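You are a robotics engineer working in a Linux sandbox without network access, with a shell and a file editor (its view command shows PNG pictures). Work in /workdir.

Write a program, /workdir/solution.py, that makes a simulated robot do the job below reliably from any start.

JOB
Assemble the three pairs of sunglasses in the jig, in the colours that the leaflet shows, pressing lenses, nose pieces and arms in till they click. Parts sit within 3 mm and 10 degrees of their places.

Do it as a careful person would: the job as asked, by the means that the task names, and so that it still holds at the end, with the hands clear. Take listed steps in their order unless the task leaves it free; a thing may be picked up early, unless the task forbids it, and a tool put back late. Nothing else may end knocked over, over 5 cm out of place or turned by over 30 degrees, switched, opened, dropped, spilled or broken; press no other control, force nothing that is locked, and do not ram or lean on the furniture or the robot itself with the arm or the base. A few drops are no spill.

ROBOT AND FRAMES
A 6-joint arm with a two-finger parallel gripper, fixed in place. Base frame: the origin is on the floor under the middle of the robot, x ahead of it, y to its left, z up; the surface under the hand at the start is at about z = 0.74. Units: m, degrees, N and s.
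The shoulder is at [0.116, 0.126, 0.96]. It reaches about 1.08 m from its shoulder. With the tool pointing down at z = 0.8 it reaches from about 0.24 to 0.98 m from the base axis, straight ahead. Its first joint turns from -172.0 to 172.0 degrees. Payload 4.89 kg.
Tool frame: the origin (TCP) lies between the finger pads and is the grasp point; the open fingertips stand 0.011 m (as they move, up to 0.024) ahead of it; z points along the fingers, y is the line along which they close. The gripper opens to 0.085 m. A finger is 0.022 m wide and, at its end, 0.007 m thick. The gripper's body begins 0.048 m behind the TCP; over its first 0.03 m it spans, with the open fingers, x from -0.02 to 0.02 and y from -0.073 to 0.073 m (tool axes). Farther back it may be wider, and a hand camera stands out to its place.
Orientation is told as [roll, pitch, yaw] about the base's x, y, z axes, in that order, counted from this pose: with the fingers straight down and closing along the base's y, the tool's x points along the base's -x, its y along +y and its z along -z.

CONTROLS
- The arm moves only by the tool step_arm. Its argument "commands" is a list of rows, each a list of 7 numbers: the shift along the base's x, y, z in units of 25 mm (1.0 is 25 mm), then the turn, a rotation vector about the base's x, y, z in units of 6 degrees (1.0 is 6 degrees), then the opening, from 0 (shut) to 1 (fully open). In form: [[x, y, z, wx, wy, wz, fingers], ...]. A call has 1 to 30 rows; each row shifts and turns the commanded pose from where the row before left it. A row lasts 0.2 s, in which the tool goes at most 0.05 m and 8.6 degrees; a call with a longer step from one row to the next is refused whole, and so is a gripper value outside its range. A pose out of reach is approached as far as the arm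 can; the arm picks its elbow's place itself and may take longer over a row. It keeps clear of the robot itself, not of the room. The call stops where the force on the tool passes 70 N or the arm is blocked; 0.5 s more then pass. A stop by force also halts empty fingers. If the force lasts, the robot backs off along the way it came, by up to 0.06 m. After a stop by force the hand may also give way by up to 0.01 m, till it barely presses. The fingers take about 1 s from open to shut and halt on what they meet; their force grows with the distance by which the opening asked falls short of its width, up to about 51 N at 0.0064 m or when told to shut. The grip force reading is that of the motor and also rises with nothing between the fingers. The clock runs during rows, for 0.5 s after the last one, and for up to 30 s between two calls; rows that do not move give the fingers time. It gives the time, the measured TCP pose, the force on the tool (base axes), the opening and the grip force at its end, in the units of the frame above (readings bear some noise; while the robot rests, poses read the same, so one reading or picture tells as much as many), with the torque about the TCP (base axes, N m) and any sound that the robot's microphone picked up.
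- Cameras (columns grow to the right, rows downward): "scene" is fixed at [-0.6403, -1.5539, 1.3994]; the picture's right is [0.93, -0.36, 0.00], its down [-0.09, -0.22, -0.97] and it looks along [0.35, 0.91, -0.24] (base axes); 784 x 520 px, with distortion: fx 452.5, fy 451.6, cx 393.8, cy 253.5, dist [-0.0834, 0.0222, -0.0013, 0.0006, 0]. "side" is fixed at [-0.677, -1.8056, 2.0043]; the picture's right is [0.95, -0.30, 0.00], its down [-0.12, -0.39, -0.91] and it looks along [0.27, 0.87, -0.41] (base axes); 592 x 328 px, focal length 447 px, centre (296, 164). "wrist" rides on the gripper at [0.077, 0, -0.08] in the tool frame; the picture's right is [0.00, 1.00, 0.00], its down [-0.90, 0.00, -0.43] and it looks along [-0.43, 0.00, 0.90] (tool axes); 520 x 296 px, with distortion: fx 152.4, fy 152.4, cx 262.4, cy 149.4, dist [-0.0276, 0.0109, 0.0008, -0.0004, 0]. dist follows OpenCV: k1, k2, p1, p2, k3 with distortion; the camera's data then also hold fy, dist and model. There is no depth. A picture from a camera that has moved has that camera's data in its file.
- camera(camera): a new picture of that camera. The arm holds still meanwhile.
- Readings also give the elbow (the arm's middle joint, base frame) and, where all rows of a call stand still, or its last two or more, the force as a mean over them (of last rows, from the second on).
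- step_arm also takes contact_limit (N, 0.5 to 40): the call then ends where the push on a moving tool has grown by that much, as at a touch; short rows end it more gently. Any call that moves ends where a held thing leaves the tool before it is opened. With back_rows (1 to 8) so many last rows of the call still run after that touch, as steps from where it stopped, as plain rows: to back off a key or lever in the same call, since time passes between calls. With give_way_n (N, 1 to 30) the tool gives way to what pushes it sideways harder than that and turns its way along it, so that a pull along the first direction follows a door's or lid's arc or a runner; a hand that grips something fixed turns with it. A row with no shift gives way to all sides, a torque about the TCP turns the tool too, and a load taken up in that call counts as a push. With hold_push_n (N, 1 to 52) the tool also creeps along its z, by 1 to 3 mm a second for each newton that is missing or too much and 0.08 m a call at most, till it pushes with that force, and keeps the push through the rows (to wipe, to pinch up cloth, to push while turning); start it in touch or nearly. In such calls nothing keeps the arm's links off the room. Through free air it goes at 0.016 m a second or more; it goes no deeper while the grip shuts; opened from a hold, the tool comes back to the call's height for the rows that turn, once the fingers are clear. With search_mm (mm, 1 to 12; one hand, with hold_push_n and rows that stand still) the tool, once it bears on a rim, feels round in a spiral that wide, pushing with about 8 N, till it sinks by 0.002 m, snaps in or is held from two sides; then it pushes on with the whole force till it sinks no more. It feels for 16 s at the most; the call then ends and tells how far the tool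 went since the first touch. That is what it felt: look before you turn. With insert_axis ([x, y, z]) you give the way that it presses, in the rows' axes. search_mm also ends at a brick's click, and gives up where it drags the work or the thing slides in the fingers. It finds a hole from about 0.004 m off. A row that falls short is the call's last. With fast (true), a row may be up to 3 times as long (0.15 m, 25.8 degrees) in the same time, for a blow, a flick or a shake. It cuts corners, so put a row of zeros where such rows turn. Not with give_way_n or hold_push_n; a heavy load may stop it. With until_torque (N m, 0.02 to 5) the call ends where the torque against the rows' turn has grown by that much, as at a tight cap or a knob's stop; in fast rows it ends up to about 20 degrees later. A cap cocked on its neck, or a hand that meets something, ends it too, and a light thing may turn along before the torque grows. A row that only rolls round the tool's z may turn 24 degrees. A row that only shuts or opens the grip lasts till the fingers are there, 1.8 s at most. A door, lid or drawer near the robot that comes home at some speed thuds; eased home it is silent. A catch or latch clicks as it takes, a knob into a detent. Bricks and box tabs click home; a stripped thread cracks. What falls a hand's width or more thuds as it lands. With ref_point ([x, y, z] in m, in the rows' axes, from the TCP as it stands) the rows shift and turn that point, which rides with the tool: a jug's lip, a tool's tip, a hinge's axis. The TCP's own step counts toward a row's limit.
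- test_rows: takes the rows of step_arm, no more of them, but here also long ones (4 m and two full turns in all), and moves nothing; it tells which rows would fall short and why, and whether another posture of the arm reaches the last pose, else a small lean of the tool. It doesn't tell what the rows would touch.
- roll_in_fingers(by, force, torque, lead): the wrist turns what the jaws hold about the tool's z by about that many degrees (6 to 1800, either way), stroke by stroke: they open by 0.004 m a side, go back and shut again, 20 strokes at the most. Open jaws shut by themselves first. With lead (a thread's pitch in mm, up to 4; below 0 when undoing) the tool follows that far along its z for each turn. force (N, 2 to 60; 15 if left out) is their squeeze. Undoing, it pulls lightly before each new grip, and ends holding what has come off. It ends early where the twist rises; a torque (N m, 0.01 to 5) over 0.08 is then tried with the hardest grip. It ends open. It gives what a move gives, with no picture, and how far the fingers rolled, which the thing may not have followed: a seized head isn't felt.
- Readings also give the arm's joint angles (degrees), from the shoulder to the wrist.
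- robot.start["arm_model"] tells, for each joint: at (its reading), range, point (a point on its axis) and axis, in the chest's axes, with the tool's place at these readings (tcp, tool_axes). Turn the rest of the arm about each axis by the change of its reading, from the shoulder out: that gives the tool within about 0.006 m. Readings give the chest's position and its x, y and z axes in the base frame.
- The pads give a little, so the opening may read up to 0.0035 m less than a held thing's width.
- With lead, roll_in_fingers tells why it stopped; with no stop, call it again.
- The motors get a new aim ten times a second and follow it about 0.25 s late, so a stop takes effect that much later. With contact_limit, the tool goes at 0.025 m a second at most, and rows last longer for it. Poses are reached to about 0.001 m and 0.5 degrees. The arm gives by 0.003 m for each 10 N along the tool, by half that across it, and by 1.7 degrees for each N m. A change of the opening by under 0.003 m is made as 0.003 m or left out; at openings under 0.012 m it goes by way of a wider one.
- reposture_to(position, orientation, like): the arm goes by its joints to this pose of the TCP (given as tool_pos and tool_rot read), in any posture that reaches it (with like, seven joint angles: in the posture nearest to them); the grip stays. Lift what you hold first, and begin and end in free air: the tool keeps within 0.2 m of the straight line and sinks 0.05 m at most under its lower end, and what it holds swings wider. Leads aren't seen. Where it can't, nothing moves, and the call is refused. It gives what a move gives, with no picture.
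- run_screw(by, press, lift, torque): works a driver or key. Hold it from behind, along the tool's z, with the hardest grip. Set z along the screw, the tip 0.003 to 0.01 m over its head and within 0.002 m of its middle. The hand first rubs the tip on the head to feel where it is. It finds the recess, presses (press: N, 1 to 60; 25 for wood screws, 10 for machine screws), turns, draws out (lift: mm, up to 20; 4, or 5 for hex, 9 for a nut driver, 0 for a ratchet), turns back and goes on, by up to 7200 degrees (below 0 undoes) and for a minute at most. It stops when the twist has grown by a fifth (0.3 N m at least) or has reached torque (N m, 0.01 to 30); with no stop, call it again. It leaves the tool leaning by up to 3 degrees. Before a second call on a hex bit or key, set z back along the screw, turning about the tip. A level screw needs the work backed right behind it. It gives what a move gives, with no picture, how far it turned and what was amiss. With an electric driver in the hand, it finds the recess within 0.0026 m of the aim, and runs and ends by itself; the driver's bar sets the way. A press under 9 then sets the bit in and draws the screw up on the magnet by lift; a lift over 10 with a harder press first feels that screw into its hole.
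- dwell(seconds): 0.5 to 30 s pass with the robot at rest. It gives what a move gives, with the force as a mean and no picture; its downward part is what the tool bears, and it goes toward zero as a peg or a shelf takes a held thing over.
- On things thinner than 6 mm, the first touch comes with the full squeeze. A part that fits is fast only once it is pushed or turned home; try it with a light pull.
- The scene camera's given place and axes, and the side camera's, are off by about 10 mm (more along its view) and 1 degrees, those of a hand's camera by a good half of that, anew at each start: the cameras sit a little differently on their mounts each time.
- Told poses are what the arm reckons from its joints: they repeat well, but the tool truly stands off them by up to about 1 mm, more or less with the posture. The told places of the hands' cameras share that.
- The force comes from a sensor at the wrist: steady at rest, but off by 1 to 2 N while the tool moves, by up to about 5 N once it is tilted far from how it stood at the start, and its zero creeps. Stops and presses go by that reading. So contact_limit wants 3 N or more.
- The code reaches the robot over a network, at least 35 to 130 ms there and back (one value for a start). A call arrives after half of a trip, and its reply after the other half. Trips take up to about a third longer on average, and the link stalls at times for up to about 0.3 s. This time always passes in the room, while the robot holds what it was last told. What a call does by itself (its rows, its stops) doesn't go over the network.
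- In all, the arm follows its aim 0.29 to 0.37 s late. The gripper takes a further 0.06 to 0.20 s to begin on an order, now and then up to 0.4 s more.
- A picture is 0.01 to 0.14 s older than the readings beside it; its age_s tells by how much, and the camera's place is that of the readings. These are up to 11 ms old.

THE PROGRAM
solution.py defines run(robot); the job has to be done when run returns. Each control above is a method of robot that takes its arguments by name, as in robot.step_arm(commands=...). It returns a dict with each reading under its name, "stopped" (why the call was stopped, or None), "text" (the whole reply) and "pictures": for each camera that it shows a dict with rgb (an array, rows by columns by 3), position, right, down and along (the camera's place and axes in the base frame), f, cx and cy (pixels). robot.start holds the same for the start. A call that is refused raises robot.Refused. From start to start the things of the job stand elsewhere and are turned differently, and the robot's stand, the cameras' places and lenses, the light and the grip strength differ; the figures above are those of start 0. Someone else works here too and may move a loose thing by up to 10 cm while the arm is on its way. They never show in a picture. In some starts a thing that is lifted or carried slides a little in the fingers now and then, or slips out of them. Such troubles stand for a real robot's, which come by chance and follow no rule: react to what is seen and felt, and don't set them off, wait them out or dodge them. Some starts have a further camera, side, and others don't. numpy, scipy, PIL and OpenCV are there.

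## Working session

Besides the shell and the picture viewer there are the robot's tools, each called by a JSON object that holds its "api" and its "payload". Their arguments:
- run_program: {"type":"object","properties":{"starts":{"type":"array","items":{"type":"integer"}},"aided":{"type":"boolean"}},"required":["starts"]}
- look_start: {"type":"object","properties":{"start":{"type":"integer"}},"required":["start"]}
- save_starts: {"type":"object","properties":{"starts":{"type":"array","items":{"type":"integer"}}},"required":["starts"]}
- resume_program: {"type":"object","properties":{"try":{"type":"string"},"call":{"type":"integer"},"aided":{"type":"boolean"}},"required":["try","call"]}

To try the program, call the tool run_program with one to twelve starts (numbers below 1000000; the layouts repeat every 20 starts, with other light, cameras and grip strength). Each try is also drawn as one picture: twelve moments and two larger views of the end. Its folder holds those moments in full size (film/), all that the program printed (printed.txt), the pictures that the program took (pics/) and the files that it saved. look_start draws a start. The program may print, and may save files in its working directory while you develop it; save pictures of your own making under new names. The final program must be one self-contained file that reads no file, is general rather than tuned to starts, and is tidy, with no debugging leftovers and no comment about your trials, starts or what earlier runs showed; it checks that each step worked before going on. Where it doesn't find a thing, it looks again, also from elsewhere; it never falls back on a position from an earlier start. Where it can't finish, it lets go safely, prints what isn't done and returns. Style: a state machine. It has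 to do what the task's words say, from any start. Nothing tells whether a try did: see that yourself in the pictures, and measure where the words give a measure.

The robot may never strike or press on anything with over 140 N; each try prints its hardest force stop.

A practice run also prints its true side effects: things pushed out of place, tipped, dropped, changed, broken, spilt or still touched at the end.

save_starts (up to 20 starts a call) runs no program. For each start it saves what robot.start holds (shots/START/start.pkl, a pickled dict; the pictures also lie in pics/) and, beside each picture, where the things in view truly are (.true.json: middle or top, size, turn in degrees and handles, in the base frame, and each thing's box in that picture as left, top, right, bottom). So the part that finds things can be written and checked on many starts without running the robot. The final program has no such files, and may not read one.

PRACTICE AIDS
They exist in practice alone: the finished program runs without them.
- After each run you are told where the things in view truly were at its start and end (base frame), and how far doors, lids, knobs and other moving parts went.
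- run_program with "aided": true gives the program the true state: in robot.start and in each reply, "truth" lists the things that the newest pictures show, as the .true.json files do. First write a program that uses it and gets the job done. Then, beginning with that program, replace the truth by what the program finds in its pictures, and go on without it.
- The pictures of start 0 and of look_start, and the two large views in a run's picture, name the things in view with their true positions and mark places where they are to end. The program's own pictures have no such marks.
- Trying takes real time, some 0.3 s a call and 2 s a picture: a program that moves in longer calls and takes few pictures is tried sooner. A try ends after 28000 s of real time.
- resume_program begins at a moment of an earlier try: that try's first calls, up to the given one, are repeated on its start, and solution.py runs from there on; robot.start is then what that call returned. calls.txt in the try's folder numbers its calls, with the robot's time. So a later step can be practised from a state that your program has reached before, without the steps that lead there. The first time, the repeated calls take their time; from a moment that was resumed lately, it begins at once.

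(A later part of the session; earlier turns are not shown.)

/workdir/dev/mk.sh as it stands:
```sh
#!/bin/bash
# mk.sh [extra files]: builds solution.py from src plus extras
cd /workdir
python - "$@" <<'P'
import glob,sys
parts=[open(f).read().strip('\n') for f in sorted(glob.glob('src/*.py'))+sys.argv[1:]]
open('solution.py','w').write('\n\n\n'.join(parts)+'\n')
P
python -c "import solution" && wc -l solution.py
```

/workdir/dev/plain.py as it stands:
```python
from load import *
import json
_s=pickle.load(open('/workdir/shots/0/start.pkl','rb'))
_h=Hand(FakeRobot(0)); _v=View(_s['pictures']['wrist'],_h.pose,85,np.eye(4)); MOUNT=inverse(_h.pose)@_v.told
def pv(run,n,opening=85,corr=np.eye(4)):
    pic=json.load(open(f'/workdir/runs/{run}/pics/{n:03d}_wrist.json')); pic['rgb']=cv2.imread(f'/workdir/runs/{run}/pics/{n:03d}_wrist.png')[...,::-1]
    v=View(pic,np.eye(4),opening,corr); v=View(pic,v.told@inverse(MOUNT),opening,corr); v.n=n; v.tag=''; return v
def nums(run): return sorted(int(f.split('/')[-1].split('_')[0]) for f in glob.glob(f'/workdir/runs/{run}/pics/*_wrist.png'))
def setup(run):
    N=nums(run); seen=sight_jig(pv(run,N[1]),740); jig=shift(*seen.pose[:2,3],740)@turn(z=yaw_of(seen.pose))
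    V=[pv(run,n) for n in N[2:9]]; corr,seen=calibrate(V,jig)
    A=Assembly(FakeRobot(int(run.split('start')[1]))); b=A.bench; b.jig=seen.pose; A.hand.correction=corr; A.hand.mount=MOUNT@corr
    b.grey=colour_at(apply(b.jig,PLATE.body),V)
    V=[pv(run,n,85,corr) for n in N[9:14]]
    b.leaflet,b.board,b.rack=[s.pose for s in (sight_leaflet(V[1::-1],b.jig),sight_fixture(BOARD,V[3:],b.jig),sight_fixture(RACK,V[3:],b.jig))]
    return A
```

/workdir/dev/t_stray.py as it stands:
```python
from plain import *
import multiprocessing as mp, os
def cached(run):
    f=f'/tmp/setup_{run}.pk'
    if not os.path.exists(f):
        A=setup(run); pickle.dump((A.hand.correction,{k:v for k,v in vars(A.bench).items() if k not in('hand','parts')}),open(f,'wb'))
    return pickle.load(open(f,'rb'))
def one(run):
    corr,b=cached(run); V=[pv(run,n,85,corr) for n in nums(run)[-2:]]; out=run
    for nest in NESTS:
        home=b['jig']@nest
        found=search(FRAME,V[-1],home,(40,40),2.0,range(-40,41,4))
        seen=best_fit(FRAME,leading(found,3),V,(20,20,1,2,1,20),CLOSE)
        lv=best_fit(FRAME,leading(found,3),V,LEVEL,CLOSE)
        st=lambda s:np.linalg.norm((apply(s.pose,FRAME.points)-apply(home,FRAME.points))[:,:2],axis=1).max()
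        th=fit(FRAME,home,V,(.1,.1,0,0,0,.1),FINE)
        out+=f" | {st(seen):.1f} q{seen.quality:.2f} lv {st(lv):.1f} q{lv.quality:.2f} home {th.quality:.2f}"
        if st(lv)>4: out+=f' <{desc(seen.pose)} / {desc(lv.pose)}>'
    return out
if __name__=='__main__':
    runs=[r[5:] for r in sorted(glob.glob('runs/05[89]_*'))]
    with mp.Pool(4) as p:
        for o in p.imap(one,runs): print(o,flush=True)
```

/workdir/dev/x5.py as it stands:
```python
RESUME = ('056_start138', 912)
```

```bash
cd /workdir && cat src/60_machine.py
```

```text
# ---------------------------------------------------------------- the state machine

TRIES = 20                  # for each part, and for getting ready
TRIES_PER_GRIP = 2          # after that, the part is set down and gripped anew
SEARCHES = 3
NUDGES = 12
PRESS_FORCE = 54.0
SLIDING_FORCE = 21.0        # a nose piece that is pushed harder slides in the fingers
HOVER, REST_HOVER = 14.0, 20.0
INSPECTION_LOOKS = (260, 0, -5), (260, -70, -5)


@dataclass(eq=False)
class Task:
    kind: Kind
    colour: str
    nest: int
    seat: np.ndarray        # in the axes of the frame
    tries: int = 0
    last_held: int = 0      # the try in which its part was last in the fingers
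    vain_searches: int = 0
    put_off: int = 0
    rakes: int = 0
    nudges: int = 0
    misses: list = field(default_factory=list)      # the grips that have not got hold of it
    fitted: Part = None
    done: bool = False

    def __str__(self):
        return f"{self.colour} {self.kind.name} of pair {self.nest + 1}".strip()

    def lenience(self):
        """More while its part is missing, and less while what seems to be it can't be gripped."""
        return 0.06 * self.vain_searches or -0.04 * np.clip(self.tries - self.last_held - 4, 0, 3)

    def candidates(self, parts):
        return [part for part in parts
                if not part.fitted and (part.kind, part.colour()) == (self.kind, self.colour)]


class Assembly:
    """Each state is a method that does one step, checks it and returns the next state.

    Getting ready:  survey -> calibrate -> take_stock -> read_leaflet -> choose
    Each part:      choose -> locate -> plan -> pick -> gauge -> align -> set_in -> check -> choose
    No click yet:   set_in -> review -> (nudge -> review) -> press -> check
    Missing part:   choose -> search -> choose
    Awkward part:   plan -> put_off or rake -> choose; gauge -> set_aside -> choose
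    Fallen home:    locate -> adopt -> review
    Any Setback:    recover -> gauge or put_back, or inspect -> (reseat -> inspect) -> choose
    At the end:     choose -> inspect -> finish
    """

    def __init__(self, robot):
        self.robot, self.hand = robot, Hand(robot)
        self.bench = Bench(self.hand)
        self.tasks, self.frames, self.false_starts = [], {}, 0
        self.task = self.part = self.grip = self.held = self.seat = self.rest = self.lost_at = None
        self.stuck, self.strayed = False, None

    def run(self):
        state = self.survey
        while state:
            try:
                state = state()
            except (Setback, self.robot.Refused) as trouble:
                print(f"{self.task or state.__name__}: {trouble}")
                state = self.finish if state == self.recover else self.recover

    # ---- getting ready

    def survey(self):
        """Finds the jig from high above, with the camera's mount as it is told."""
        hand, bench = self.hand, self.bench
        hand.asked, height = FULL_OPENING, bench.table + 280 + 15 * self.false_starts
        hand.glide(at_height(hand.aim, height))
        for x, y in itertools.product((560, 680), (-50, -300, 200)):
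            hand.glide(downward(x, y, height))
            seen = sight_jig(hand.view(), bench.table)
            if seen.quality > 0.5:
                bench.jig = shift(*seen.pose[:2, 3], bench.table) @ turn(z=yaw_of(seen.pose))
                return self.calibrate
        raise Setback("the jig is not to be seen")

    def calibrate(self):
        """Views the empty jig from all sides and feels its height."""
        hand, bench, views = self.hand, self.bench, []
        hand.glide(at_height(bench.jig @ downward(-40, 0, 0), hand.aim[2, 3]))
        for x, z, yaw, pitch in ((-70, 90, -150, 0), (-20, 80, -90, 0), (-40, 90, 0, -25),
                                 (-40, 110, 0, 20), (-70, 90, 125, 0), (-20, 80, 75, 0),
                                 (-40, 70, 0, 0)):
            hand.glide(bench.jig @ downward(x, 0, z, yaw, pitch))
            views.append(hand.view())
        hand.grip(0)
        hand.glide(bench.jig @ pinch((-42, 0, PLATE_TOP + 12), 0, 0, 0))
        if not hand.feel([0, 0, -24]):
            raise Setback("the jig was not felt")
        bench.table = hand.pose[2, 3] - fingertip_reach(0) - PLATE_TOP
        hand.lift(50)
        correction, seen = calibrate(views, at_height(bench.jig, bench.table))
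        if seen.quality < max(0.75 - 0.03 * self.false_starts, 0.6):
            raise Setback("the pictures of the jig don't agree")
        hand.correction, bench.jig = correction, seen.pose
        hand.mount = inverse(views[-1].tool) @ views[-1].pose
        bench.grey = colour_at(apply(bench.jig, PLATE.body), views)
        return self.take_stock

    def take_stock(self):
        """Finds the leaflet, the table's edge, the rack, the lens board and all the parts."""
        hand, bench, views = self.hand, self.bench, []
        hand.asked = FULL_OPENING
        for pose in ((-40, -40, 220, 0, -45), (-10, 60, 200, -15, -40), (-60, 380, 250),
                     (-45, -200, 250), (-45, -300, 250)):
            hand.glide(bench.jig @ shift(-10 * self.false_starts) @ downward(*pose))
            views.append(hand.view())
        seen = [sight_leaflet(views[1::-1], bench.jig), sight_fixture(BOARD, views[3:], bench.jig),
                sight_fixture(RACK, views[3:], bench.jig)]
        if min(sighting.quality for sighting in seen) < 0.45:
            raise Setback("the leaflet, the lens board or the rack is not to be seen")
        bench.leaflet, bench.board, bench.rack = (sighting.pose for sighting in seen)
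        bench.left_edge = left_edge(views[2], bench.jig)
        for kind in (ARMS, LENSES, FRAMES, NOSES):
            bench.seek(kind, lambda parts: len(parts) >= len(NESTS) * len(kind.seats))
        return self.read_leaflet

    def read_leaflet(self):
        """Reads each pair's colours, and lists the work in the leaflet's order."""
        bench = self.bench
        view = bench.view_of(apply(bench.leaflet @ DRAWING_ON_PAGE, [15, 0, 0]),
                             125 + 8 * self.false_starts, yaw_of(bench.leaflet), -35)
        colours = read_colours(bench.leaflet, view)
        for kind, nest in itertools.product(KINDS, reversed(range(len(NESTS)))):
            colour = next((name for name in colours[nest] if name in kind.palette), "")
            self.tasks += [Task(kind, colour, nest, seat) for seat in kind.seats]
        return self.choose

    # ---- one part

    def open_tasks(self):
        return [task for task in self.tasks
                if not task.done and task.tries < TRIES and task.vain_searches < SEARCHES
                and (task.kind is FRAMES or task.nest in self.frames)]

    def tasks_like(self, task):
        return [other for other in self.open_tasks()
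                if (other.kind, other.colour) == (task.kind, task.colour)]

    def supplied(self, task, parts):
        """Whether there are parts for a task and for all that are like it."""
        return len(task.candidates(parts)) >= len(self.tasks_like(task))

    def rank(self, part):
        """What has fallen onto the jig is taken first; the rack is emptied from its near end."""
        if part.is_racked():
            return part.pose[0, 3] + 1000 * (part.quality < part.kind.least_quality)
        return tilt_of(part.pose) / 100 - part.quality - 10 * self.bench.is_on_jig(part)

    def choose(self):
        """Takes the kinds in their order; a part for which there was no room waits for its like."""
        tasks, parts = self.open_tasks(), self.bench.parts
        if not tasks:
            self.task = None
            return self.inspect
        self.task = min(tasks, key=lambda task: (
            KINDS.index(task.kind), self.supplied(task, parts), -task.vain_searches, task.put_off,
            min(map(self.rank, task.candidates(parts)), default=0)))
        self.bench.lenience = self.task.lenience()
        return self.locate if self.supplied(self.task, parts) else self.search

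    def search(self):
        """Looks for a part that is missing. Failing that, all of its kind are looked for anew."""
        bench, task = self.bench, self.task
        task.tries += 1
        if not bench.seek(task.kind, lambda parts: self.supplied(task, parts),
                          task.vain_searches, self.lost_at):
            print(f"{task}: it is not to be found")
            task.vain_searches += 1
            bench.forget([part for part in bench.loose(task.kind) if not part.is_racked()])
        return self.choose

    def locate(self):
        """Looks closely at the handiest part."""
        likely = min(self.task.candidates(self.bench.parts), key=self.rank)
        self.lost_at = likely.middle()
        seen = self.task.candidates(self.bench.look_again(likely, self.task.tries))
        if not seen:
            raise Setback("it is no longer where it was")
        self.part, misses = min(seen, key=self.rank), len(self.task.misses)
        for task in self.tasks_like(self.task):
            near = apart(self.part.pose, self.frame_pose() @ task.seat) < 5 + 3 * misses
            if task.kind is LENSES and near and task.nudges < NUDGES:
                self.task = task
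                return self.adopt
        elusive = misses >= 3 * (self.task.rakes + 1) and not self.part.is_racked()
        return self.rake if elusive else self.plan

    def adopt(self):
        """A lens that has fallen into its rim can't be gripped, and is treated as if set there."""
        hand, goal = self.hand, self.frame_pose() @ self.task.seat
        self.task.nudges += 1
        self.seat, self.stuck, hand.clicked = self.task.seat, False, False
        self.grip = min(LENSES.grips(goal),
                        key=lambda grip: grip.cost + hand.strain(goal @ grip.tool))
        self.bench.travel(shift(z=LENSES.lift) @ goal @ self.grip.tool)
        return self.review

    def frame_pose(self):
        frame = self.frames.get(self.task.nest)
        return frame.pose if frame else self.bench.jig @ NESTS[self.task.nest]

    def plan(self):
        """Chooses the best grip for which there is room, both here and where the part goes."""
        hand, bench, part, task = self.hand, self.bench, self.part, self.task
        bench.forget([task.fitted])
        rests = [rest for rest in part.kind.rests(bench, part) if bench.vacant(part, rest)]
        grips = {grip: grip.cost + hand.strain(part.pose @ grip.tool)
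                 + 4 * sum(map(grip.resembles, task.misses))
                 for grip in part.kind.grips(part.pose)}
        least = np.inf
        for grip in sorted(grips, key=grips.get):
            if grips[grip] < least and bench.can_take(part, grip):
                if part.kind is NOSES and bench.is_on_jig(part):    # a slant may not show there
                    grip.direct = False
                goals = ([self.frame_pose() @ task.seat] if grip.direct
                         else [part.kind.lying(rest, grip.lie) for rest in rests])
                for goal, yaw in itertools.product(goals, part.kind.symmetries):
                    leave = goal @ turn(z=yaw) @ grip.tool
                    above = shift(z=HOVER if grip.direct else REST_HOVER) @ leave
                    if (grips[grip] + hand.strain(leave) < least and hand.reaches(leave)
                            and bench.clear(above, grip.opening, 6.0, part)):
                        least, self.grip = grips[grip] + hand.strain(leave), grip
                        self.seat, self.rest = task.seat @ turn(z=yaw), goal @ turn(z=yaw)
        if least < np.inf:
            return self.pick
        print(f"{task}: there is no room to grip it")
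        task.put_off, task.tries, part.quality = task.put_off + 1, task.tries + 1, part.quality / 2
        return self.put_off if task.put_off % 2 or part.is_racked() else self.rake

    def put_off(self):
        """Makes sure of what is in the way of a part, and turns to others first."""
        for other in list(self.bench.parts):
            distance = min(apart(other.pose, self.part.pose), apart(other.pose, self.frame_pose()))
            if other is not self.part and not other.fitted and distance < 90:
                self.bench.look_again(other, self.task.put_off)
        return self.choose

    def rake(self):
        """Drags a part that can't be gripped towards open ground, under the shut fingertips."""
        hand, bench, part, solid = self.hand, self.bench, self.part, self.part.kind.solid
        self.task.rakes += 1
        top = apply(part.pose, solid.body) + [0, 0, (solid.face - solid.floor) / 2]
        spots = top[np.linalg.norm(top - top.mean(0), axis=1).argsort()][::1 + len(top) // 12]
        ways = bench.ways_out(part)[:6]
        for way, spot, yaw in itertools.product(ways, spots, range(-135, 91, 45)):
            onto = pinch(spot, yaw, 0, 0)
            if all(hand.reaches(pose) and bench.clear(pose, 0, 0.3, part)
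                   for pose in hand.path(onto, shift(*way) @ onto, 8.0)):
                hand.grip(0)
                bench.travel(shift(z=25) @ onto)
                hand.feel([0, 0, -30], 3.0)
                hand.wipe(way)
                hand.back_off(25)
                part.pose = shift(*0.7 * way) @ part.pose
                break
        return self.choose

    def pick(self):
        hand, part, grip = self.hand, self.part, self.grip
        self.lost_at = part.middle()
        hand.asked = max(grip.opening + 16, 30)
        self.bench.travel(part.pose @ grip.tool @ shift(z=-part.kind.lift))
        if not part.is_racked():
            seen = fit(part.kind.solid, part.pose, [hand.view()], STEADY, CLOSE)
            if seen.quality < 0.55 * part.quality:
                raise Setback("it is no longer where it was")
            part.pose = seen.pose
        take = part.pose @ grip.tool
        self.task.misses.append(grip.tool)
        hand.asked = grip.opening
        hand.glide(take @ shift(z=14 - part.kind.lift))
        touched = hand.feel((take @ shift(z=6.0 * grip.grounded) - hand.aim)[:3, 3], 4.0)
        if touched and (inverse(take) @ hand.pose)[2, 3] < -1.8:
            raise Setback("the fingers met something on the way in")
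        hand.grip(grip.width - part.kind.squeeze)
        if not hand.holds(grip.width):
            raise Setback("the fingers missed it")
        held = inverse(hand.pose) @ part.pose
        self.held = shift(y=-(held @ grip.tool)[1, 3]) @ held @ turn(*grip.twist)
        self.stuck = False
        hand.lift(part.kind.lift)
        self.make_sure_it_is_held()
        self.task.misses.pop()
        self.task.last_held = self.task.tries
        return self.gauge

    def carry(self, goal):
        """Brings the held part to a pose."""
        self.make_sure_it_is_held()
        self.bench.travel(goal @ inverse(self.held), self.part, self.held)
        self.make_sure_it_is_held()

    def make_sure_it_is_held(self):
        if not self.hand.holds(self.grip.width):
            raise Setback("it slipped out of the fingers")

    def gauge(self):
        """Measures how the part sits in the fingers; how far an arm hangs down is felt."""
        hand, bench, kind = self.hand, self.bench, self.part.kind
        if not self.grip.direct:
            return self.set_aside
        if kind is ARMS:
            self.carry(placed(self.rest, apply(bench.jig, [-70, -127, 26])))
            if not hand.feel([0, 0, -58], 3.0):
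                raise Setback("its end was not felt")
            self.held = inverse(hand.pose) @ at_height(hand.pose @ self.held, bench.table)
            hand.lift(20)
        if kind is not LENSES:
            seen = kind.sight_held(hand.view(), hand.pose @ self.held)
            if seen.quality > 0.3:
                believed, self.held = hand.pose @ self.held, inverse(hand.pose) @ seen.pose
                if kind is ARMS and apart(seen.pose, believed) > 3:     # sunk looks like leaning
                    raise Setback("it has moved in the fingers")
            else:
                hand.grip(hand.asked)
        if self.task.tries < self.task.last_held + TRIES_PER_GRIP:
            return self.align
        self.rest = kind.former_rest(bench, self.part.pose)
        return self.set_aside

    def set_aside(self):
        """Puts a part that was awkward to grip where it can be gripped squarely."""
        hand, kind = self.hand, self.part.kind
        self.carry(shift(z=kind.lift - 8) @ self.rest)
        if is_standing(self.rest):
            view = hand.view()
            if not self.grip.direct:
                self.held = inverse(hand.pose) @ kind.sight_held(view, hand.pose @ self.held).pose
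            rack = fit(RACK, self.bench.rack, [view], (1, 1, 0, 0, 0, 0.2), FINE).pose
            self.carry(shift(z=kind.lift - 10) @ rack @ inverse(self.bench.rack) @ self.rest)
        hand.feel([0, 0, -kind.lift], 3.0)
        for _ in range(4 * is_standing(self.rest)):
            if (hand.pose @ self.held - self.rest)[2, 3] > 12:
                hand.feel_round()
        if (hand.pose @ self.held - self.rest)[2, 3] > 12:
            raise Setback("it can't be set down")
        self.let_go()
        self.part.pose, self.part.quality = self.rest, 1.0
        self.task.tries += 1
        return self.inspect if self.grip.direct else self.choose

    def let_go(self):
        self.part.pose, self.held = self.hand.pose @ self.held, None
        self.lost_at = self.part.middle()
        self.hand.grip(max(self.grip.width + 6, 14))
        self.hand.glide(self.hand.aim @ shift(z=-self.part.kind.lift), 15.0)

    def plainest(self, view):
        """The view in which the part shows best over the jig: for a lens, that of its tint."""
        if self.part.kind is not LENSES:
            return view
        grey, plastic = self.bench.grey, PLASTICS[self.frames[self.task.nest].colour()]
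        return view.tinted(grey * TINTS[self.part.colour()], [grey, grey * plastic])

    def align(self):
        """Holds the part over its seat, and measures both in one picture."""
        hand, kind, frame = self.hand, self.part.kind, self.frames.get(self.task.nest)
        self.carry(shift(z=HOVER + 4 * (kind is ARMS)) @ self.frame_pose() @ self.seat)
        view = hand.view()
        if kind in (FRAMES, LENSES):
            seen = kind.sight_held(self.plainest(view), hand.pose @ self.held)
            self.held = inverse(hand.pose) @ seen.pose
        view.cover(apply(hand.pose @ self.held, kind.solid.points))
        if frame:
            for part in self.bench.parts:
                if part.fitted and part.kind is not FRAMES:
                    view.cover(apply(part.pose, part.kind.solid.points))
            nest = at_height(self.bench.jig @ NESTS[self.task.nest], frame.pose[2, 3])
            below = fit(FRAME, nest, [view], LEVEL, CLOSE)
            frame.pose = below.pose if below.quality > 0.4 else frame.pose
        else:
            below = fit(LOCATORS, self.bench.jig, [view], (1, 1, 0, 0, 0, 0.2), FINE)
            self.bench.jig = below.pose if below.quality > 0.3 else self.bench.jig
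        return self.set_in

    def set_in(self):
        """Lowers the part until it touches, trying beside that spot while it doesn't go in."""
        hand, kind = self.hand, self.part.kind
        goal, hand.clicked = self.frame_pose() @ self.seat, False
        beside = [(0, 0, 0)] * (7 if kind is LENSES else 2)
        if kind is not LENSES:
            beside += [apply(turn(z=angle), [radius, 0, 0])
                       for radius in (1.3, 2.6) for angle in (0, 180, 60, 240, 120, 300)]
        hand.glide(at_height(goal @ inverse(self.held), hand.aim[2, 3] - 4))
        for attempt, offset in enumerate(beside):
            if attempt:
                across = (shift(*offset) @ goal - hand.pose @ self.held)[:2, 3]
                hand.lift(3)
                hand.glide(shift(*0.6 * across) @ hand.aim)
            if not hand.feel([0, 0, -24], 3.0):
                raise Setback("its seat was not felt")
            if kind is not LENSES:
                hand.push(5, 12)
            miss = (hand.pose @ self.held - goal)[:3, 3]
            if (np.linalg.norm(miss[:2]) < 0.45 + 0.08 * attempt if kind is LENSES
                    else hand.clicked or miss[2] < kind.detent + kind.play):
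                break
            if kind is ARMS and miss[2] > SOCKET_TOP - SOCKET_FLOOR + 1:
                raise Setback("it has slid down in the fingers")
        else:
            raise Setback("it doesn't go into its seat")
        if kind is LENSES:
            frame, plate = self.frames[self.task.nest], self.bench.table + PLATE_TOP
            felt = hand.pose[2, 3] - fingertip_reach(hand.opening) - RIM_TOP
            frame.pose = at_height(frame.pose, np.clip(felt, plate - 0.7, plate + 0.7))
        elif kind is NOSES and attempt < 2:
            hand.push(SLIDING_FORCE, miss[2] + 0.6)
        elif kind is ARMS:
            hand.push(min(PRESS_FORCE, 30 + 4 * self.task.tries), 6)
            if not hand.clicked:
                raise Setback("it didn't click")
        self.let_go()
        return self.check if hand.clicked or kind is FRAMES else self.review

    def review(self):
        """Sees how the part has come to lie, for it may be pressed only if it lies in its seat."""
        hand, part, kind = self.hand, self.part, self.part.kind
        raised = shift(z=kind.detent) @ self.frame_pose() @ self.seat
        if kind is LENSES:
            hand.asked = 60
            hand.glide(raised @ self.grip.tool @ shift(z=-30))
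            view = self.plainest(hand.view())
            guesses = [raised] + leading(search(LENS_FACE, view, raised, (25, 25), *kind.raster), 2)
            seen = best_fit(LENS_FACE, guesses, [view], LEVEL, WIDE)
        else:
            views = [self.bench.view_of(place_of(raised), *look)
                     for look in kind.close_looks(raised)]
            guesses = [raised @ turn(z=yaw) for yaw in range(-36, 37, 6)]
            seen = best_fit(NOSE, guesses, views, (1, 1, 1, 1, 1, 5), FINE)
        askew = wrapped(yaw_of(seen.pose) - yaw_of(raised), 360 / len(kind.symmetries))
        part.pose = placed(raised @ turn(z=askew), place_of(seen.pose))
        if apart(part.pose, raised) < 3 and abs(askew) < kind.most_askew and not self.stuck:
            return self.press
        if kind is not LENSES or seen.quality < 0.3 or self.task.nudges >= NUDGES:
            raise Setback("it doesn't lie in its seat")
        return self.nudge

    def nudge(self):
        """Draws a lens home by its overhanging edge, or turns it under two fingertips."""
        hand, pose, goal = self.hand, self.part.pose, self.frame_pose() @ self.seat
        self.task.nudges, self.stuck = self.task.nudges + 1, False
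        spot, outward = LENSES.overhang(inverse(goal) @ pose)
        way = (apply(goal, spot) - apply(pose, spot)) * [1, 1, 0]
        ways = [(pose @ pinch(spot + [0, 0, 8], outward + yaw, 10 * side, 0, -11 * side), 0,
                 shift(*way + 1.5 * unit(way))) for yaw, side in ((0, 1), (180, -1))]
        ways += [(pose @ pinch((0, 0, 8), yaw, 0, LENSES.straddle), LENSES.straddle,
                  at_height(goal, pose[2, 3]) @ inverse(pose)) for yaw in (90, -90)]
        mostly_turned = abs(wrapped(yaw_of(pose) - yaw_of(goal))) > 3 * apart(pose, goal)
        if mostly_turned != (self.task.nudges % 3 == 0):    # each third time, the other way
            ways.reverse()
        for onto, opening, stroke in ways:
            if (self.bench.clear(onto, opening, 0.3, self.part)
                    and hand.reaches(onto) and hand.reaches(stroke @ onto)
                    and abs(hand.wrist_roll(stroke @ onto) - hand.wrist_roll(onto)) < 180):
                hand.grip(opening)
                hand.glide(shift(z=10) @ onto)
                hand.feel([0, 0, -22], 3.0)
                hand.move(shift(z=-1.6) @ hand.aim)
                hand.move(stroke @ hand.aim, 1.5)
                hand.back_off(14)
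                break
        return self.review

    def press(self):
        """Presses with the fingertips till it clicks, unless the part is felt to lie too high."""
        hand, kind = self.hand, self.part.kind
        onto = min((self.frame_pose() @ self.seat @ pinch((0, 0, kind.top), yaw, 0, kind.straddle)
                    for yaw in (90, -90)), key=lambda pose: abs(hand.wrist_roll(pose)))
        hand.grip(kind.straddle)
        self.bench.travel(shift(z=18) @ onto)
        hand.feel([0, 0, -22], 3.0)
        if (hand.pose - onto)[2, 3] < kind.detent + 1.5:
            hand.push(min(PRESS_FORCE, 36 + 6 * self.task.nudges), 5, kind.twists)
        hand.back_off(20)
        self.stuck = not hand.clicked
        return self.review if self.stuck else self.check

    def check(self):
        """A part that has clicked is home; a frame doesn't click, and must be seen in its nest."""
        task, part, pose = self.task, self.part, self.frame_pose() @ self.seat
        if part.kind is FRAMES:
            self.hand.grip(50)
            seen = fit(FRAME, pose, [self.hand.view()], STEADY, FINE)
            if seen.quality < 0.4 or apart(seen.pose, pose) > 2:
                raise Setback("it doesn't lie in its nest")
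            self.frames[task.nest], pose = part, seen.pose
        part.pose, part.fitted, task.fitted, task.done = pose, True, part, True
        self.lost_at = None
        return self.choose

    # ---- setbacks and the end

    def recover(self):
        """Gets the hand free, and goes on with the part if it is still held."""
        hand = self.hand
        if self.task is None:
            self.false_starts += 1
            hand.back_off(30)
            return self.survey if self.false_starts < TRIES and not self.tasks else self.finish
        self.task.tries += 1
        if self.held is not None and hand.holds(self.grip.width):
            hand.back_off(HOVER)
            return self.gauge if self.task.tries < TRIES else self.put_back
        if self.held is not None:
            self.lost_at = place_of(at_height(hand.pose, self.bench.table))
            self.bench.forget([self.part])
            self.held = None
        hand.grip(hand.opening + 6)
        hand.back_off(30)
        return self.inspect if self.task.tries < TRIES else self.choose

    def put_back(self):
        """Gives up on the held part, and sets it down where it was taken or else straight below."""
        with contextlib.suppress(Setback):
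            self.carry(shift(z=self.part.kind.lift) @ self.part.pose)
        self.hand.feel([0, 0, self.bench.table - self.hand.pose[2, 3]])
        self.let_go()
        return self.choose

    def inspect(self):
        """Looks for frames that have left their nests, and in the end for any part that has."""
        bench, open_tasks = self.bench, self.open_tasks()
        if any(task.kind is FRAMES for task in open_tasks):
            return self.choose
        views = [bench.view_of(apply(bench.jig, [0, 0, 40]), *look) for look in INSPECTION_LOOKS]
        for task in [task for task in self.tasks if task.done]:
            if task.kind is FRAMES:
                self.strayed = FRAMES.sight_strayed(views, bench.jig @ NESTS[task.nest])
                if self.strayed is not None:
                    self.task = task
                    return self.reseat
            fits = (fit(task.kind.solid, task.fitted.pose, [view], STEADY, FINE) for view in views)
            if not open_tasks and all(seen.quality < 0.3 for seen in fits):
                print(f"{task}: it is not in its place")
                task.done, task.tries = False, task.tries + 1
        return self.choose if self.open_tasks() else self.finish

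    def reseat(self):
        """Lifts a frame that has been pushed out of its nest, and sets it back in."""
        hand, task, frame = self.hand, self.task, self.task.fitted
        print(f"{task}: it has left its nest")
        task.tries += 1
        frame.pose, opening = self.bench.jig @ NESTS[task.nest], SOCKET_LONG + 14
        tools = [tool for tool in FRAMES.socket_grips()
                 if all(hand.reaches(pose) and self.bench.clear(pose, opening, 5.0, frame)
                        for pose in (shift(z=z) @ end @ tool
                                     for end in (self.strayed, frame.pose) for z in (10, 40, 70)))]
        if not tools or task.tries >= TRIES:
            task.done, task.tries = False, TRIES
            return self.choose
        tool = min(tools, key=lambda tool: hand.strain(frame.pose @ tool))
        hand.asked = opening
        self.bench.travel(shift(z=20) @ self.strayed @ tool)
        hand.feel([0, 0, -19])
        hand.grip(0)
        if not hand.holds(SOCKET_LONG):
            raise Setback("the fingers missed it")
        hand.lift(8)
        hand.glide(at_height(frame.pose @ tool, hand.aim[2, 3]), 5.0)
        hand.feel([0, 0, -16])
        hand.grip(opening)
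        hand.lift(30)
        return self.inspect

    def finish(self):
        self.hand.back_off(max(0, self.bench.table + 280 - self.hand.pose[2, 3]))
        undone = [str(task) for task in self.tasks if not task.done]
        if self.tasks and not undone:
            print("All three pairs are assembled.")
        else:
            print("Not done:", ", ".join(undone) or "the whole job")


def run(robot):
    Assembly(robot).run()
```

```bash
cd /workdir && cat dev/dbg.py && cat dev/x6.py && ls runs | tail -15 && ls runs/059_start777007 && sed -n 545,556p runs/059_start777007/calls.txt | cut -c1-200
```

```text
# ======== development hooks
import pickle as _pk, time as _time
np.set_printoptions(precision=1, suppress=True, linewidth=170)
_LOG = None
_SHOTS = []
def log(*a):
    global _LOG
    if _LOG is None: _LOG = open('log.txt', 'w')
    print(*a, file=_LOG, flush=True)
def desc(T): return f"{T[:3,3]} y{yaw_of(T):.1f} t{tilt_of(T):.1f}"
def _view(self, tag=''):
    import sys
    r = self.robot.camera(camera="wrist"); pic = r["pictures"]["wrist"]; self.listen(r); 'heard' in r['text'] and log('   !! camera', re.findall("heard:.*", r["text"]))
    tag = tag or '/'.join(sys._getframe(k).f_code.co_name for k in (3, 2, 1))
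    self.truth = r.get('truth')
    with open(f'shots{len(_SHOTS) // 50:02d}.pk', 'ab') as f:
        _pk.dump(dict(tag=tag, pic=pic, p=self.pose[:3, 3] / 1000, R=self.pose[:3, :3], opening=self.opening / 1000, truth=self.truth, corr=self.correction), f)
    _SHOTS.append(tag)
    v = View(pic, self.pose, self.opening, self.correction); v.n = len(_SHOTS) - 1
    return v
Hand.view = _view
import sys as _sys
_A = [None]
def _tr(pose, name):
    T = [t for t in (getattr(_A[0].hand, 'truth', None) or []) if name in t['name']]
    if not T: return ''
    c = apply(pose, {'nose': [0, -7, 4.5], 'frame': [0, 0, 6.5], 'arm': [8.4, 68.3, 0]}.get(name, [0, 0, 0]))
    t = min(T, key=lambda t: np.linalg.norm(np.array(t['centre']) * 1000 - c))
    return f"| true-est {np.array(t['centre']) * 1000 - c} y{t['yaw']} t{t['tilt']}"
_NAMES = {id(FRAME): 'frame', id(LENS): 'lens', id(NOSE): 'nose', id(ARM): 'arm', id(LOCATORS): 'loc'}
_fit = fit
def fit(solid, guess, views, *a, **k):
    s = _fit(solid, guess, views, *a, **k); who = _sys._getframe(1).f_code.co_name
    if who in ('pick', 'sight_held', 'align', 'press', 'check', '<genexpr>', 'review', 'sight_frame'):
        n = _NAMES.get(id(solid), 'arm'); U = inverse(UPRIGHT) if n == 'arm' else np.eye(4)
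        log(f"   fit {who} {n} #{views[-1].n} q{s.quality:.2f} {desc(s.pose @ U)} d{(s.pose - guess)[:3, 3]} r{turn_between(guess, s.pose)}", _tr(s.pose, n))
    return s
def _wrap(cls, name, after):
    f = getattr(cls, name)
    def g(self, *a, **k):
        r = f(self, *a, **k); after(self, r, *a); return r
    setattr(cls, name, g)
def _miss():
    A = _A[0]
    if not A.task or A.seat is None: return ''
    goal = A.frame_pose() @ A.seat
    return f"miss {((A.hand.pose @ (A.held if A.held is not None else shift(z=23.9))) - goal)[:3, 3]}"
_wrap(Hand, 'feel', lambda h, r, *a: log('   feel', r, desc(h.pose), h.force, _miss()))
_wrap(Hand, 'push', lambda h, r, *a: log('   push', a, r, desc(h.pose), 'peak', h.peak, _miss(), setattr(h, 'peak', np.zeros(3)) or ''))
_wrap(Hand, 'grip', lambda h, r, *a: h.squeeze > 3 and log(f'   grip {h.asked:.1f} -> {h.opening:.1f} {h.squeeze}N', desc(h.pose), h.force))
def _read(h, r, reply):
    h.t = reply['t']; h.calls = getattr(h, 'calls', -1) + 1
    if h.force[2] > getattr(h, 'peak', -np.ones(3) * 99)[2]: h.peak = h.force
    for l in reply['text'].split('\n'):
        if l.startswith('heard') or (l.startswith('stopped') and "row's line" not in l): log('   !!', l[:90], desc(h.pose), h.force, h.opening)
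_wrap(Hand, 'read', _read)
_wrap(Bench, 'look_for', lambda b, r, kind, spot, span, *a: log(f'   look #{len(_SHOTS) - 1}', kind.name, spot, span, *[f"\n      {p.colour()} {p.shade * 10} q{p.quality:.2f} {desc(p.pose)} {_tr(p.pose, kind.name.split()[0])}" for p in r]))
class _Count:
    def __init__(self, robot): self.r, self.n = robot, 0
    def __getattr__(self, k):
        a = getattr(self.r, k)
        if k not in ('step_arm', 'camera', 'test_rows', 'dwell'): return a
        def g(**kw):
            self.n += 1; return a(**kw)
        return g
RESUME, MAXFAIL, MAXT = None, 20, 3500
def _dump(A, state):
    b, h = A.bench, A.hand
    ix = lambda l, x: None if x is None or x not in l else l.index(x)
    d = dict(call=A.robot.n, state=state.__name__,
             bench={k: v for k, v in vars(b).items() if k not in ('hand', 'parts')},
             hand={k: getattr(h, k) for k in ('aim', 'asked', 'mount', 'correction', 'clicked')},
             parts=[dict(vars(p), kind=KINDS.index(p.kind)) for p in b.parts], tasks=[dict(vars(t), kind=KINDS.index(t.kind), fitted=None) for t in A.tasks],
             frames={k: ix(b.parts, p) for k, p in A.frames.items()}, part=ix(b.parts, A.part), task=ix(A.tasks, A.task), grip=A.grip and vars(A.grip),
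             own={k: v for k, v in vars(A).items() if v is None or isinstance(v, (np.ndarray, int, float, bool, np.generic))})
    with open('states.pk', 'ab') as f: _pk.dump(d, f)
def _restore(A, run, call):
    with open(f'/workdir/runs/{run}/states.pk', 'rb') as f:
        d = _pk.load(f)
        while d['call'] != call: d = _pk.load(f)
    vars(A).update(d['own']); vars(A.bench).update(d['bench']); vars(A.hand).update(d['hand'])
    P = A.bench.parts = [_part(p) for p in d['parts']]
    A.tasks = [Task(**dict(t, kind=KINDS[t['kind']], fitted=_fitted(t, P, A.bench))) for t in d['tasks']]
    A.frames = {k: P[i] for k, i in d['frames'].items()}
    A.part = None if d['part'] is None else P[d['part']]; A.task = None if d['task'] is None else A.tasks[d['task']]
    A.grip = d['grip'] and Grip(**d['grip']); A.robot.n = call
    return getattr(A, d['state'])
def _begin(self):
    _A[0] = self
    self.robot = self.hand.robot = _Count(self.robot)
    return _restore(self, *RESUME) if RESUME else self.survey
def _run(self, state=None, until=None):
    state = state or _begin(self)
    while state:
        if self.hand.t > MAXT: break
        if until and state.__name__ in until: return state
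        t0 = _time.process_time(); log(f"[{self.hand.t:.0f}s c{self.robot.n}] {state.__name__} {self.task or ''}"); _dump(self, state)
        try:
            was = state; state = state()
            if was == self.plan and state == self.pick: g = self.grip; log('   grip', desc(g.tool), g.width, g.opening, round(g.cost, 1), g.direct, g.grounded, 'take', desc(self.part.pose @ g.tool))
            if was == self.review: g = self.frame_pose() @ self.seat; log('   lies', f'#{len(_SHOTS) - 1}', (self.part.pose - g)[:2, 3], round(wrapped(yaw_of(self.part.pose) - yaw_of(g)), 1), _tr(self.part.pose, self.part.kind.name.split()[0]))
            if was == self.take_stock: log('   edge', self.bench.left_edge - self.bench.jig[1, 3], desc(self.bench.leaflet), desc(self.bench.board), desc(self.bench.jig))
        except (Setback, self.robot.Refused) as trouble:
            print(f"{self.hand.t:.0f}s {state.__name__} {self.task or 'getting ready'}: {str(trouble)[:70]}"); log('   SETBACK', trouble)
            self.failed, state = state, self.finish if state == self.recover else self.recover
            _A.append(1)
            if len(_A) > MAXFAIL: break
        if _time.process_time() - t0 > 8: log('   cpu', round(_time.process_time() - t0))
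    _pk.dump(dict(jig=self.bench.jig, leaflet=self.bench.leaflet, board=self.bench.board, rack=self.bench.rack, corr=self.hand.correction, grey=self.bench.grey), open('bench.pk', 'wb'))
    self.hand.view('end')
Assembly.run = _run
def _part(p):
    p = dict(p, kind=KINDS[p['kind']])
    if 'colour' in p: p['shade'] = np.array(p['kind'].palette.get(p.pop('colour'), (1, 1, 1)))
    p.pop('sure', 0)
    return Part(**p)
def _fitted(t, P, b):
    return min((p for p in P if p.kind is KINDS[t['kind']]), key=lambda p: apart(p.pose, b.jig @ NESTS[t['nest']] @ t['seat'])) if t['done'] else None
RESUME = ('059_start218', 923)
_MOVES = [(0, 0, 9, 0), (2, 7, -6, 10), (1, 0, -14, 0)]
_inspect = Assembly.inspect
def inspect(self):
    state = _inspect(self)
    log('   truth', [(t['name'], t['centre'], t['yaw'], t['tilt']) for t in self.hand.truth or [] if 'frame' in t['name']], self.strayed is not None and desc(self.strayed))
    if state == self.choose and _MOVES:
        nest, x, y, yaw = _MOVES.pop(0); hand = self.hand; home = self.bench.jig @ NESTS[nest]
        tool = min([t for t in FRAMES.socket_grips() if t[0, 3] > 0], key=lambda t: hand.strain(home @ t))
        hand.asked = 28; self.bench.travel(shift(z=20) @ home @ tool); hand.feel([0, 0, -19]); hand.grip(0); hand.lift(8)
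        hand.glide(at_height(home @ shift(x, y) @ turn(z=yaw) @ tool, hand.aim[2, 3]), 5.0); hand.feel([0, 0, -16]); hand.grip(28); hand.lift(150)
        return self.inspect
    return state
Assembly.inspect = inspect
058_start210
058_start211
059_start212
059_start213
059_start214
059_start215
059_start216
059_start217
059_start218
059_start219
059_start3329
059_start47015
059_start500004
059_start777007
060_start218
calls.txt
film
film.png
pics
printed.txt
solution.py
states.pk
545 882.9 s step_arm
546 884.0 s step_arm
547 885.5 s step_arm
548 886.6 s step_arm
549 888.3 s step_arm
550 888.4 s camera
551 891.1 s step_arm
552 892.0 s step_arm
553 892.1 s camera
554 894.6 s step_arm
555 895.7 s step_arm
556 895.8 s camera
```

```bash
cd /workdir && export OMP_NUM_THREADS=1 OPENBLAS_NUM_THREADS=1 PYTHONPATH=$PYTHONPATH:dev:. && printf "RESUME=('059_start777007',550)\nMAXT=1130\n" > dev/x5.py && dev/mk.sh dev/dbg.py dev/x5.py
```

```text
2310 solution.py
```

{"api": "resume_program", "payload": {"try": "059_start777007", "call": 550}}

```text
start 777007: the program ran to its end; ended at 1486 s after 399 calls; force stops 0; side effects: none; picture: runs/061_start777007/film.png
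truly, at the start (base frame, m): black frame middle [0.877, -0.033, 0.747], turned -101.0 degrees; red frame middle [0.571, 0.501, 0.747], turned -176.0 degrees; white frame middle [0.834, 0.217, 0.747], turned -9.0 degrees; green lens middle [0.596, -0.21, 0.749], turned -91.0 degrees; green lens middle [0.649, -0.293, 0.763], turned -102.0 degrees; brown lens middle [0.572, -0.282, 0.763], turned -106.0 degrees; brown lens middle [0.713, -0.215, 0.758], turned -89.0 degrees; blue lens middle [0.65, -0.222, 0.763], turned -90.0 degrees; blue lens middle [0.735, -0.288, 0.763], turned -90.0 degrees; nose piece middle [0.644, 0.143, 0.745], turned 55.0 degrees; nose piece middle [0.558, 0.246, 0.745], turned -16.0 degrees; nose piece middle [0.755, 0.32, 0.745], turned 56.0 degrees; black arm middle [0.71, -0.411, 0.814], turned 0.0 degrees; black arm middle [0.59, -0.411, 0.814], turned 0.0 degrees; red arm middle [0.55, -0.411, 0.814], turned 0.0 degrees; red arm middle [0.67, -0.411, 0.814], turned 0.0 degrees
truly, at the end (base frame, m): black frame middle [0.74, -0.02, 0.757], turned -90.0 degrees; red frame middle [0.655, -0.02, 0.757], turned -90.0 degrees; white frame middle [0.571, -0.019, 0.757], turned -90.0 degrees; green lens middle [0.596, -0.21, 0.749], turned -91.0 degrees; green lens middle [0.74, 0.014, 0.755], turned -89.0 degrees; brown lens middle [0.656, 0.014, 0.754], turned -88.0 degrees; brown lens middle [0.713, -0.215, 0.758], turned -89.0 degrees; blue lens middle [0.65, -0.222, 0.763], turned -90.0 degrees; blue lens middle [0.571, 0.015, 0.754], turned -90.0 degrees; nose piece middle [0.644, 0.143, 0.745], turned 55.0 degrees; nose piece middle [0.558, 0.246, 0.745], turned -16.0 degrees; black arm middle [0.71, -0.411, 0.814], turned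 0.0 degrees; black arm middle [0.59, -0.411, 0.814], turned 0.0 degrees; red arm middle [0.55, -0.411, 0.814], turned 0.0 degrees; red arm middle [0.67, -0.411, 0.814], turned 0.0 degrees; white arm middle [0.63, -0.411, 0.814], turned 0.0 degrees
green lens of pair 3: it is not to be found
```

```bash
cd /workdir && cat runs/061_start777007/log.txt | cut -c1-220 | head -80; cat runs/059_start777007/printed.txt | head -40; cat dev/mkstate.py
```

```text
[888s c550] inspect green lens of pair 3
[895s c555] choose green lens of pair 3
[895s c555] search green lens of pair 3
   look #3 lens [740.5  13.5 740. ] 130 
      green [1.8 3.9 2. ] q0.70 [739.7  13.8 755.5] y91.8 t1.0 
   look #6 lens [739.7  13.8 755.5] 24
   look #7 lens [675.5  19.5 740. ] 130 
      green [2.3 3.8 2.3] q0.75 [739.6  13.8 755.5] y91.2 t0.9 
   look #10 lens [739.6  13.8 755.5] 24
   look #11 lens [845.5  19.5 740. ] 130 
      green [2.9 5.4 3. ] q0.63 [741.2  14.4 755.5] y90.6 t1.0 
   look #14 lens [741.2  14.4 755.5] 24
   look #15 lens [ 675.5 -160.5  740. ] 130 
      blue [2.3 4.7 9.8] q0.89 [ 650.5 -223.7  763.3] y90.6 t0.0  
      brown [4.9 2.8 0.7] q0.79 [ 713.7 -215.5  756.4] y-82.7 t34.0  
      green [3.1 5.4 3.1] q0.70 [ 595.9 -211.2  749.3] y85.9 t0.0 
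   look #18 lens [ 650.5 -223.7  763.3] 24 
      blue [1.9 3.5 6.9] q0.77 [ 650.3 -222.9  763.3] y89.9 t0.0 
   look #21 lens [ 713.7 -215.5  756.4] 24 
      brown [3.4 1.9 0.3] q0.74 [ 713.3 -215.5  757.4] y93.0 t23.1 
   look #24 lens [ 595.9 -211.2  749.3] 24 
      green [1.6 2.8 1.6] q0.75 [ 596.3 -210.2  749.3] y87.2 t0.0 
   look #25 lens [675.6 199.5 740. ] 130
   look #26 lens [ 845.5 -160.5  740. ] 130
   look #27 lens [845.6 199.5 740. ] 130
   look #28 lens [965.5  19.4 740. ] 130
   look #29 lens [505.5  19.5 740. ] 130
   look #30 lens [ 965.5 -160.6  740. ] 130
   look #32 lens [ 649.7 -257.   762. ] 130
   look #34 lens [ 649.7 -257.   762. ] 130
   look #36 lens [ 649.7 -257.   762. ] 130
   look #37 lens [965.6 199.4 740. ] 130
   look #38 lens [ 505.5 -160.5  740. ] 130
   look #39 lens [505.6 199.5 740. ] 130
   look #40 lens [ 675.4 -340.5  740. ] 130
   look #41 lens [ 845.4 -340.5  740. ] 130
   look #42 lens [675.6 379.5 740. ] 130 
      green [4.8 5.7 4.7] q0.56 [753.5 300.7 741.3] y58.6 t0.0 
   look #45 lens [753.5 300.7 741.3] 24
   look #46 lens [845.6 379.5 740. ] 130
   look #47 lens [ 965.4 -340.6  740. ] 130
   look #48 lens [ 505.4 -340.5  740. ] 130
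   look #49 lens [965.6 379.4 740. ] 130
   look #50 lens [505.6 379.5 740. ] 130
   look #51 lens [ 675.4 -520.5  740. ] 130
   look #52 lens [ 845.4 -520.5  740. ] 130
   look #53 lens [675.7 559.5 740. ] 130
   look #54 lens [845.7 559.5 740. ] 130
   look #55 lens [ 965.4 -520.6  740. ] 130
   look #56 lens [ 505.4 -520.5  740. ] 130 
      brown [5.8 4.8 3.2] q0.76 [ 543.1 -410.7  781.3] y65.6 t0.0 
   look #59 lens [ 543.1 -410.7  781.3] 24
   look #60 lens [965.7 559.4 740. ] 130
   look #61 lens [505.7 559.5 740. ] 130
   look #63 lens [675.5  19.5 740. ] 130 
      green [2.1 3.5 2.1] q0.66 [740.2  14.1 757.5] y91.4 t13.9 
   look #66 lens [740.2  14.1 757.5] 24
   look #68 lens [845.5  19.5 740. ] 130 
      green [2.6 4.8 2.6] q0.64 [741.1  13.5 755.5] y90.2 t1.0 
   look #71 lens [741.1  13.5 755.5] 24
   look #73 lens [ 675.5 -160.5  740. ] 130
   look #75 lens [675.6 199.5 740. ] 130
   look #77 lens [ 845.5 -160.5  740. ] 130
   look #79 lens [845.6 199.5 740. ] 130
   look #81 lens [965.5  19.4 740. ] 130
   look #83 lens [505.5  19.5 740. ] 130
   look #85 lens [ 965.5 -160.6  740. ] 130
   look #87 lens [965.6 199.4 740. ] 130
   look #89 lens [ 505.5 -160.5  740. ] 130
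   look #91 lens [505.6 199.5 740. ] 130
   look #93 lens [ 675.4 -340.5  740. ] 130
   look #95 lens [ 845.4 -340.5  740. ] 130
   look #97 lens [675.6 379.5 740. ] 130
   look #99 lens [845.6 379.5 740. ] 130
   look #101 lens [ 965.4 -340.6  740. ] 130
   look #103 lens [ 505.4 -340.5  740. ] 130
   look #105 lens [965.6 379.4 740. ] 130
   look #107 lens [505.6 379.5 740. ] 130
   look #109 lens [ 675.4 -520.5  740. ] 130
   look #111 lens [ 845.4 -520.5  740. ] 130 
white frame of pair 1: a move was stopped: stopped in row 13: the held thing left the tool; the commanded pose is now the measured one
green lens of pair 3: a move was stopped: stopped in row 1: the held thing left the tool; the commanded pose is now the measured one
green lens of pair 3: the fingers missed it
green lens of pair 3: the fingers missed it
green lens of pair 3: it is no longer where it was
green lens of pair 3: it is not to be found
green lens of pair 3: it is no longer where it was
green lens of pair 3: the fingers missed it
green lens of pair 3: the fingers missed it
green lens of pair 3: the fingers missed it
green lens of pair 3: the fingers missed it
green lens of pair 3: the fingers missed it
green lens of pair 3: the fingers missed it
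green lens of pair 3: the fingers missed it
green lens of pair 3: it is no longer where it was
green lens of pair 3: the fingers missed it
green lens of pair 3: the fingers missed it
green lens of pair 3: the fingers missed it
green lens of pair 3: it is no longer where it was
red arm of pair 2: a move was stopped: stopped in row 14: the held thing left the tool; the commanded pose is now the measured one
red arm of pair 2: it slipped out of the fingers
Not done: green lens of pair 3
from plain import *
from t_stray import cached
def call_of(run,pic):
    cams=[int(l.split()[0]) for l in open(f'runs/{run}/calls.txt') if 'camera' in l]
    return cams[nums(run)[1:].index(pic)]
COL=[('white','blue'),('red','brown'),('black','green')]
def build(run,done):
    corr,b=cached(run); A=Assembly(FakeRobot(int(run.split('start')[1]))); vars(A.bench).update(b); A.hand.correction=corr; A.hand.mount=MOUNT@corr
    for kind,nest in itertools.product(KINDS,reversed(range(3))):
        colour=next((n for n in COL[nest] if n in kind.palette),'')
        for k,seat in enumerate(kind.seats):
            t=Task(kind,colour,nest,seat); A.tasks.append(t)
            if done(kind,nest,k):
                t.done=True; t.fitted=Part(kind,np.array(kind.palette.get(colour,(1,1,1))),A.bench.jig@NESTS[nest]@seat,1.0,True); A.bench.parts.append(t.fitted)
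                if kind is FRAMES: A.frames[nest]=t.fitted
    return A
def dump(A,run,pic,state,asked):
    b,h=A.bench,A.hand; h.aim=pv(run,pic).tool; h.asked=asked
    ix=lambda l,x: None if x is None or x not in l else l.index(x)
    d=dict(call=call_of(run,pic),state=state,bench={k:v for k,v in vars(b).items() if k not in('hand','parts')},
      hand={k:getattr(h,k) for k in ('aim','asked','mount','correction','clicked')},
      parts=[dict(vars(p),kind=KINDS.index(p.kind)) for p in b.parts],tasks=[dict(vars(t),kind=KINDS.index(t.kind),fitted=None) for t in A.tasks],
      frames={k:ix(b.parts,p) for k,p in A.frames.items()},part=ix(b.parts,A.part),task=ix(A.tasks,A.task),grip=A.grip and vars(A.grip),
      own={k:v for k,v in vars(A).items() if v is None or isinstance(v,(np.ndarray,int,float,bool,np.generic))})
    with open(f'runs/{run}/states.pk','ab') as f: pickle.dump(d,f)
    print(run,pic,'->',d['call'])
if __name__=='__main__':
    run='059_start218'; A=build(run,lambda kind,nest,k: kind is not ARMS or k==0); b=A.bench; corr=A.hand.correction
    parts=sorted(b.parts_in([pv(run,n,85,corr) for n in (843,846)],ARMS,apply(b.rack,[0,0,80]),130,0.6),key=lambda p:p.pose[0,3]); b.parts+=parts
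    A.part=parts[0]; A.task=[t for t in A.open_tasks() if t.colour=='red'][0]; A.grip=next(ARMS.grips(A.part.pose)); A.seat=A.task.seat; A.rest=A.frame_pose()@A.seat
    v=pv(run,859,3.9,corr); bel=at_height(v.tool@inverse(A.grip.tool),759.8); seen=ARMS.sight_held(v,bel); print('surprise',apart(seen.pose,bel),seen.quality)
    A.held=inverse(pv(run,862).tool)@shift(z=18)@A.rest
    dump(A,run,862,'set_in',0)
    A.task.tries=1; A.held=inverse(pv(run,983).tool)@shift(z=18)@A.rest; dump(A,run,983,'set_in',0)
    run='059_start777007'; A=build(run,lambda kind,nest,k: kind is FRAMES or (kind is LENSES and k==0 and nest<2))
    A.task=[t for t in A.open_tasks() if t.colour=='green'][0]; A.task.tries=2; A.lost_at=apply(A.frame_pose()@A.task.seat,[0,0,-13.6]); dump(A,run,602,'inspect',85)
```

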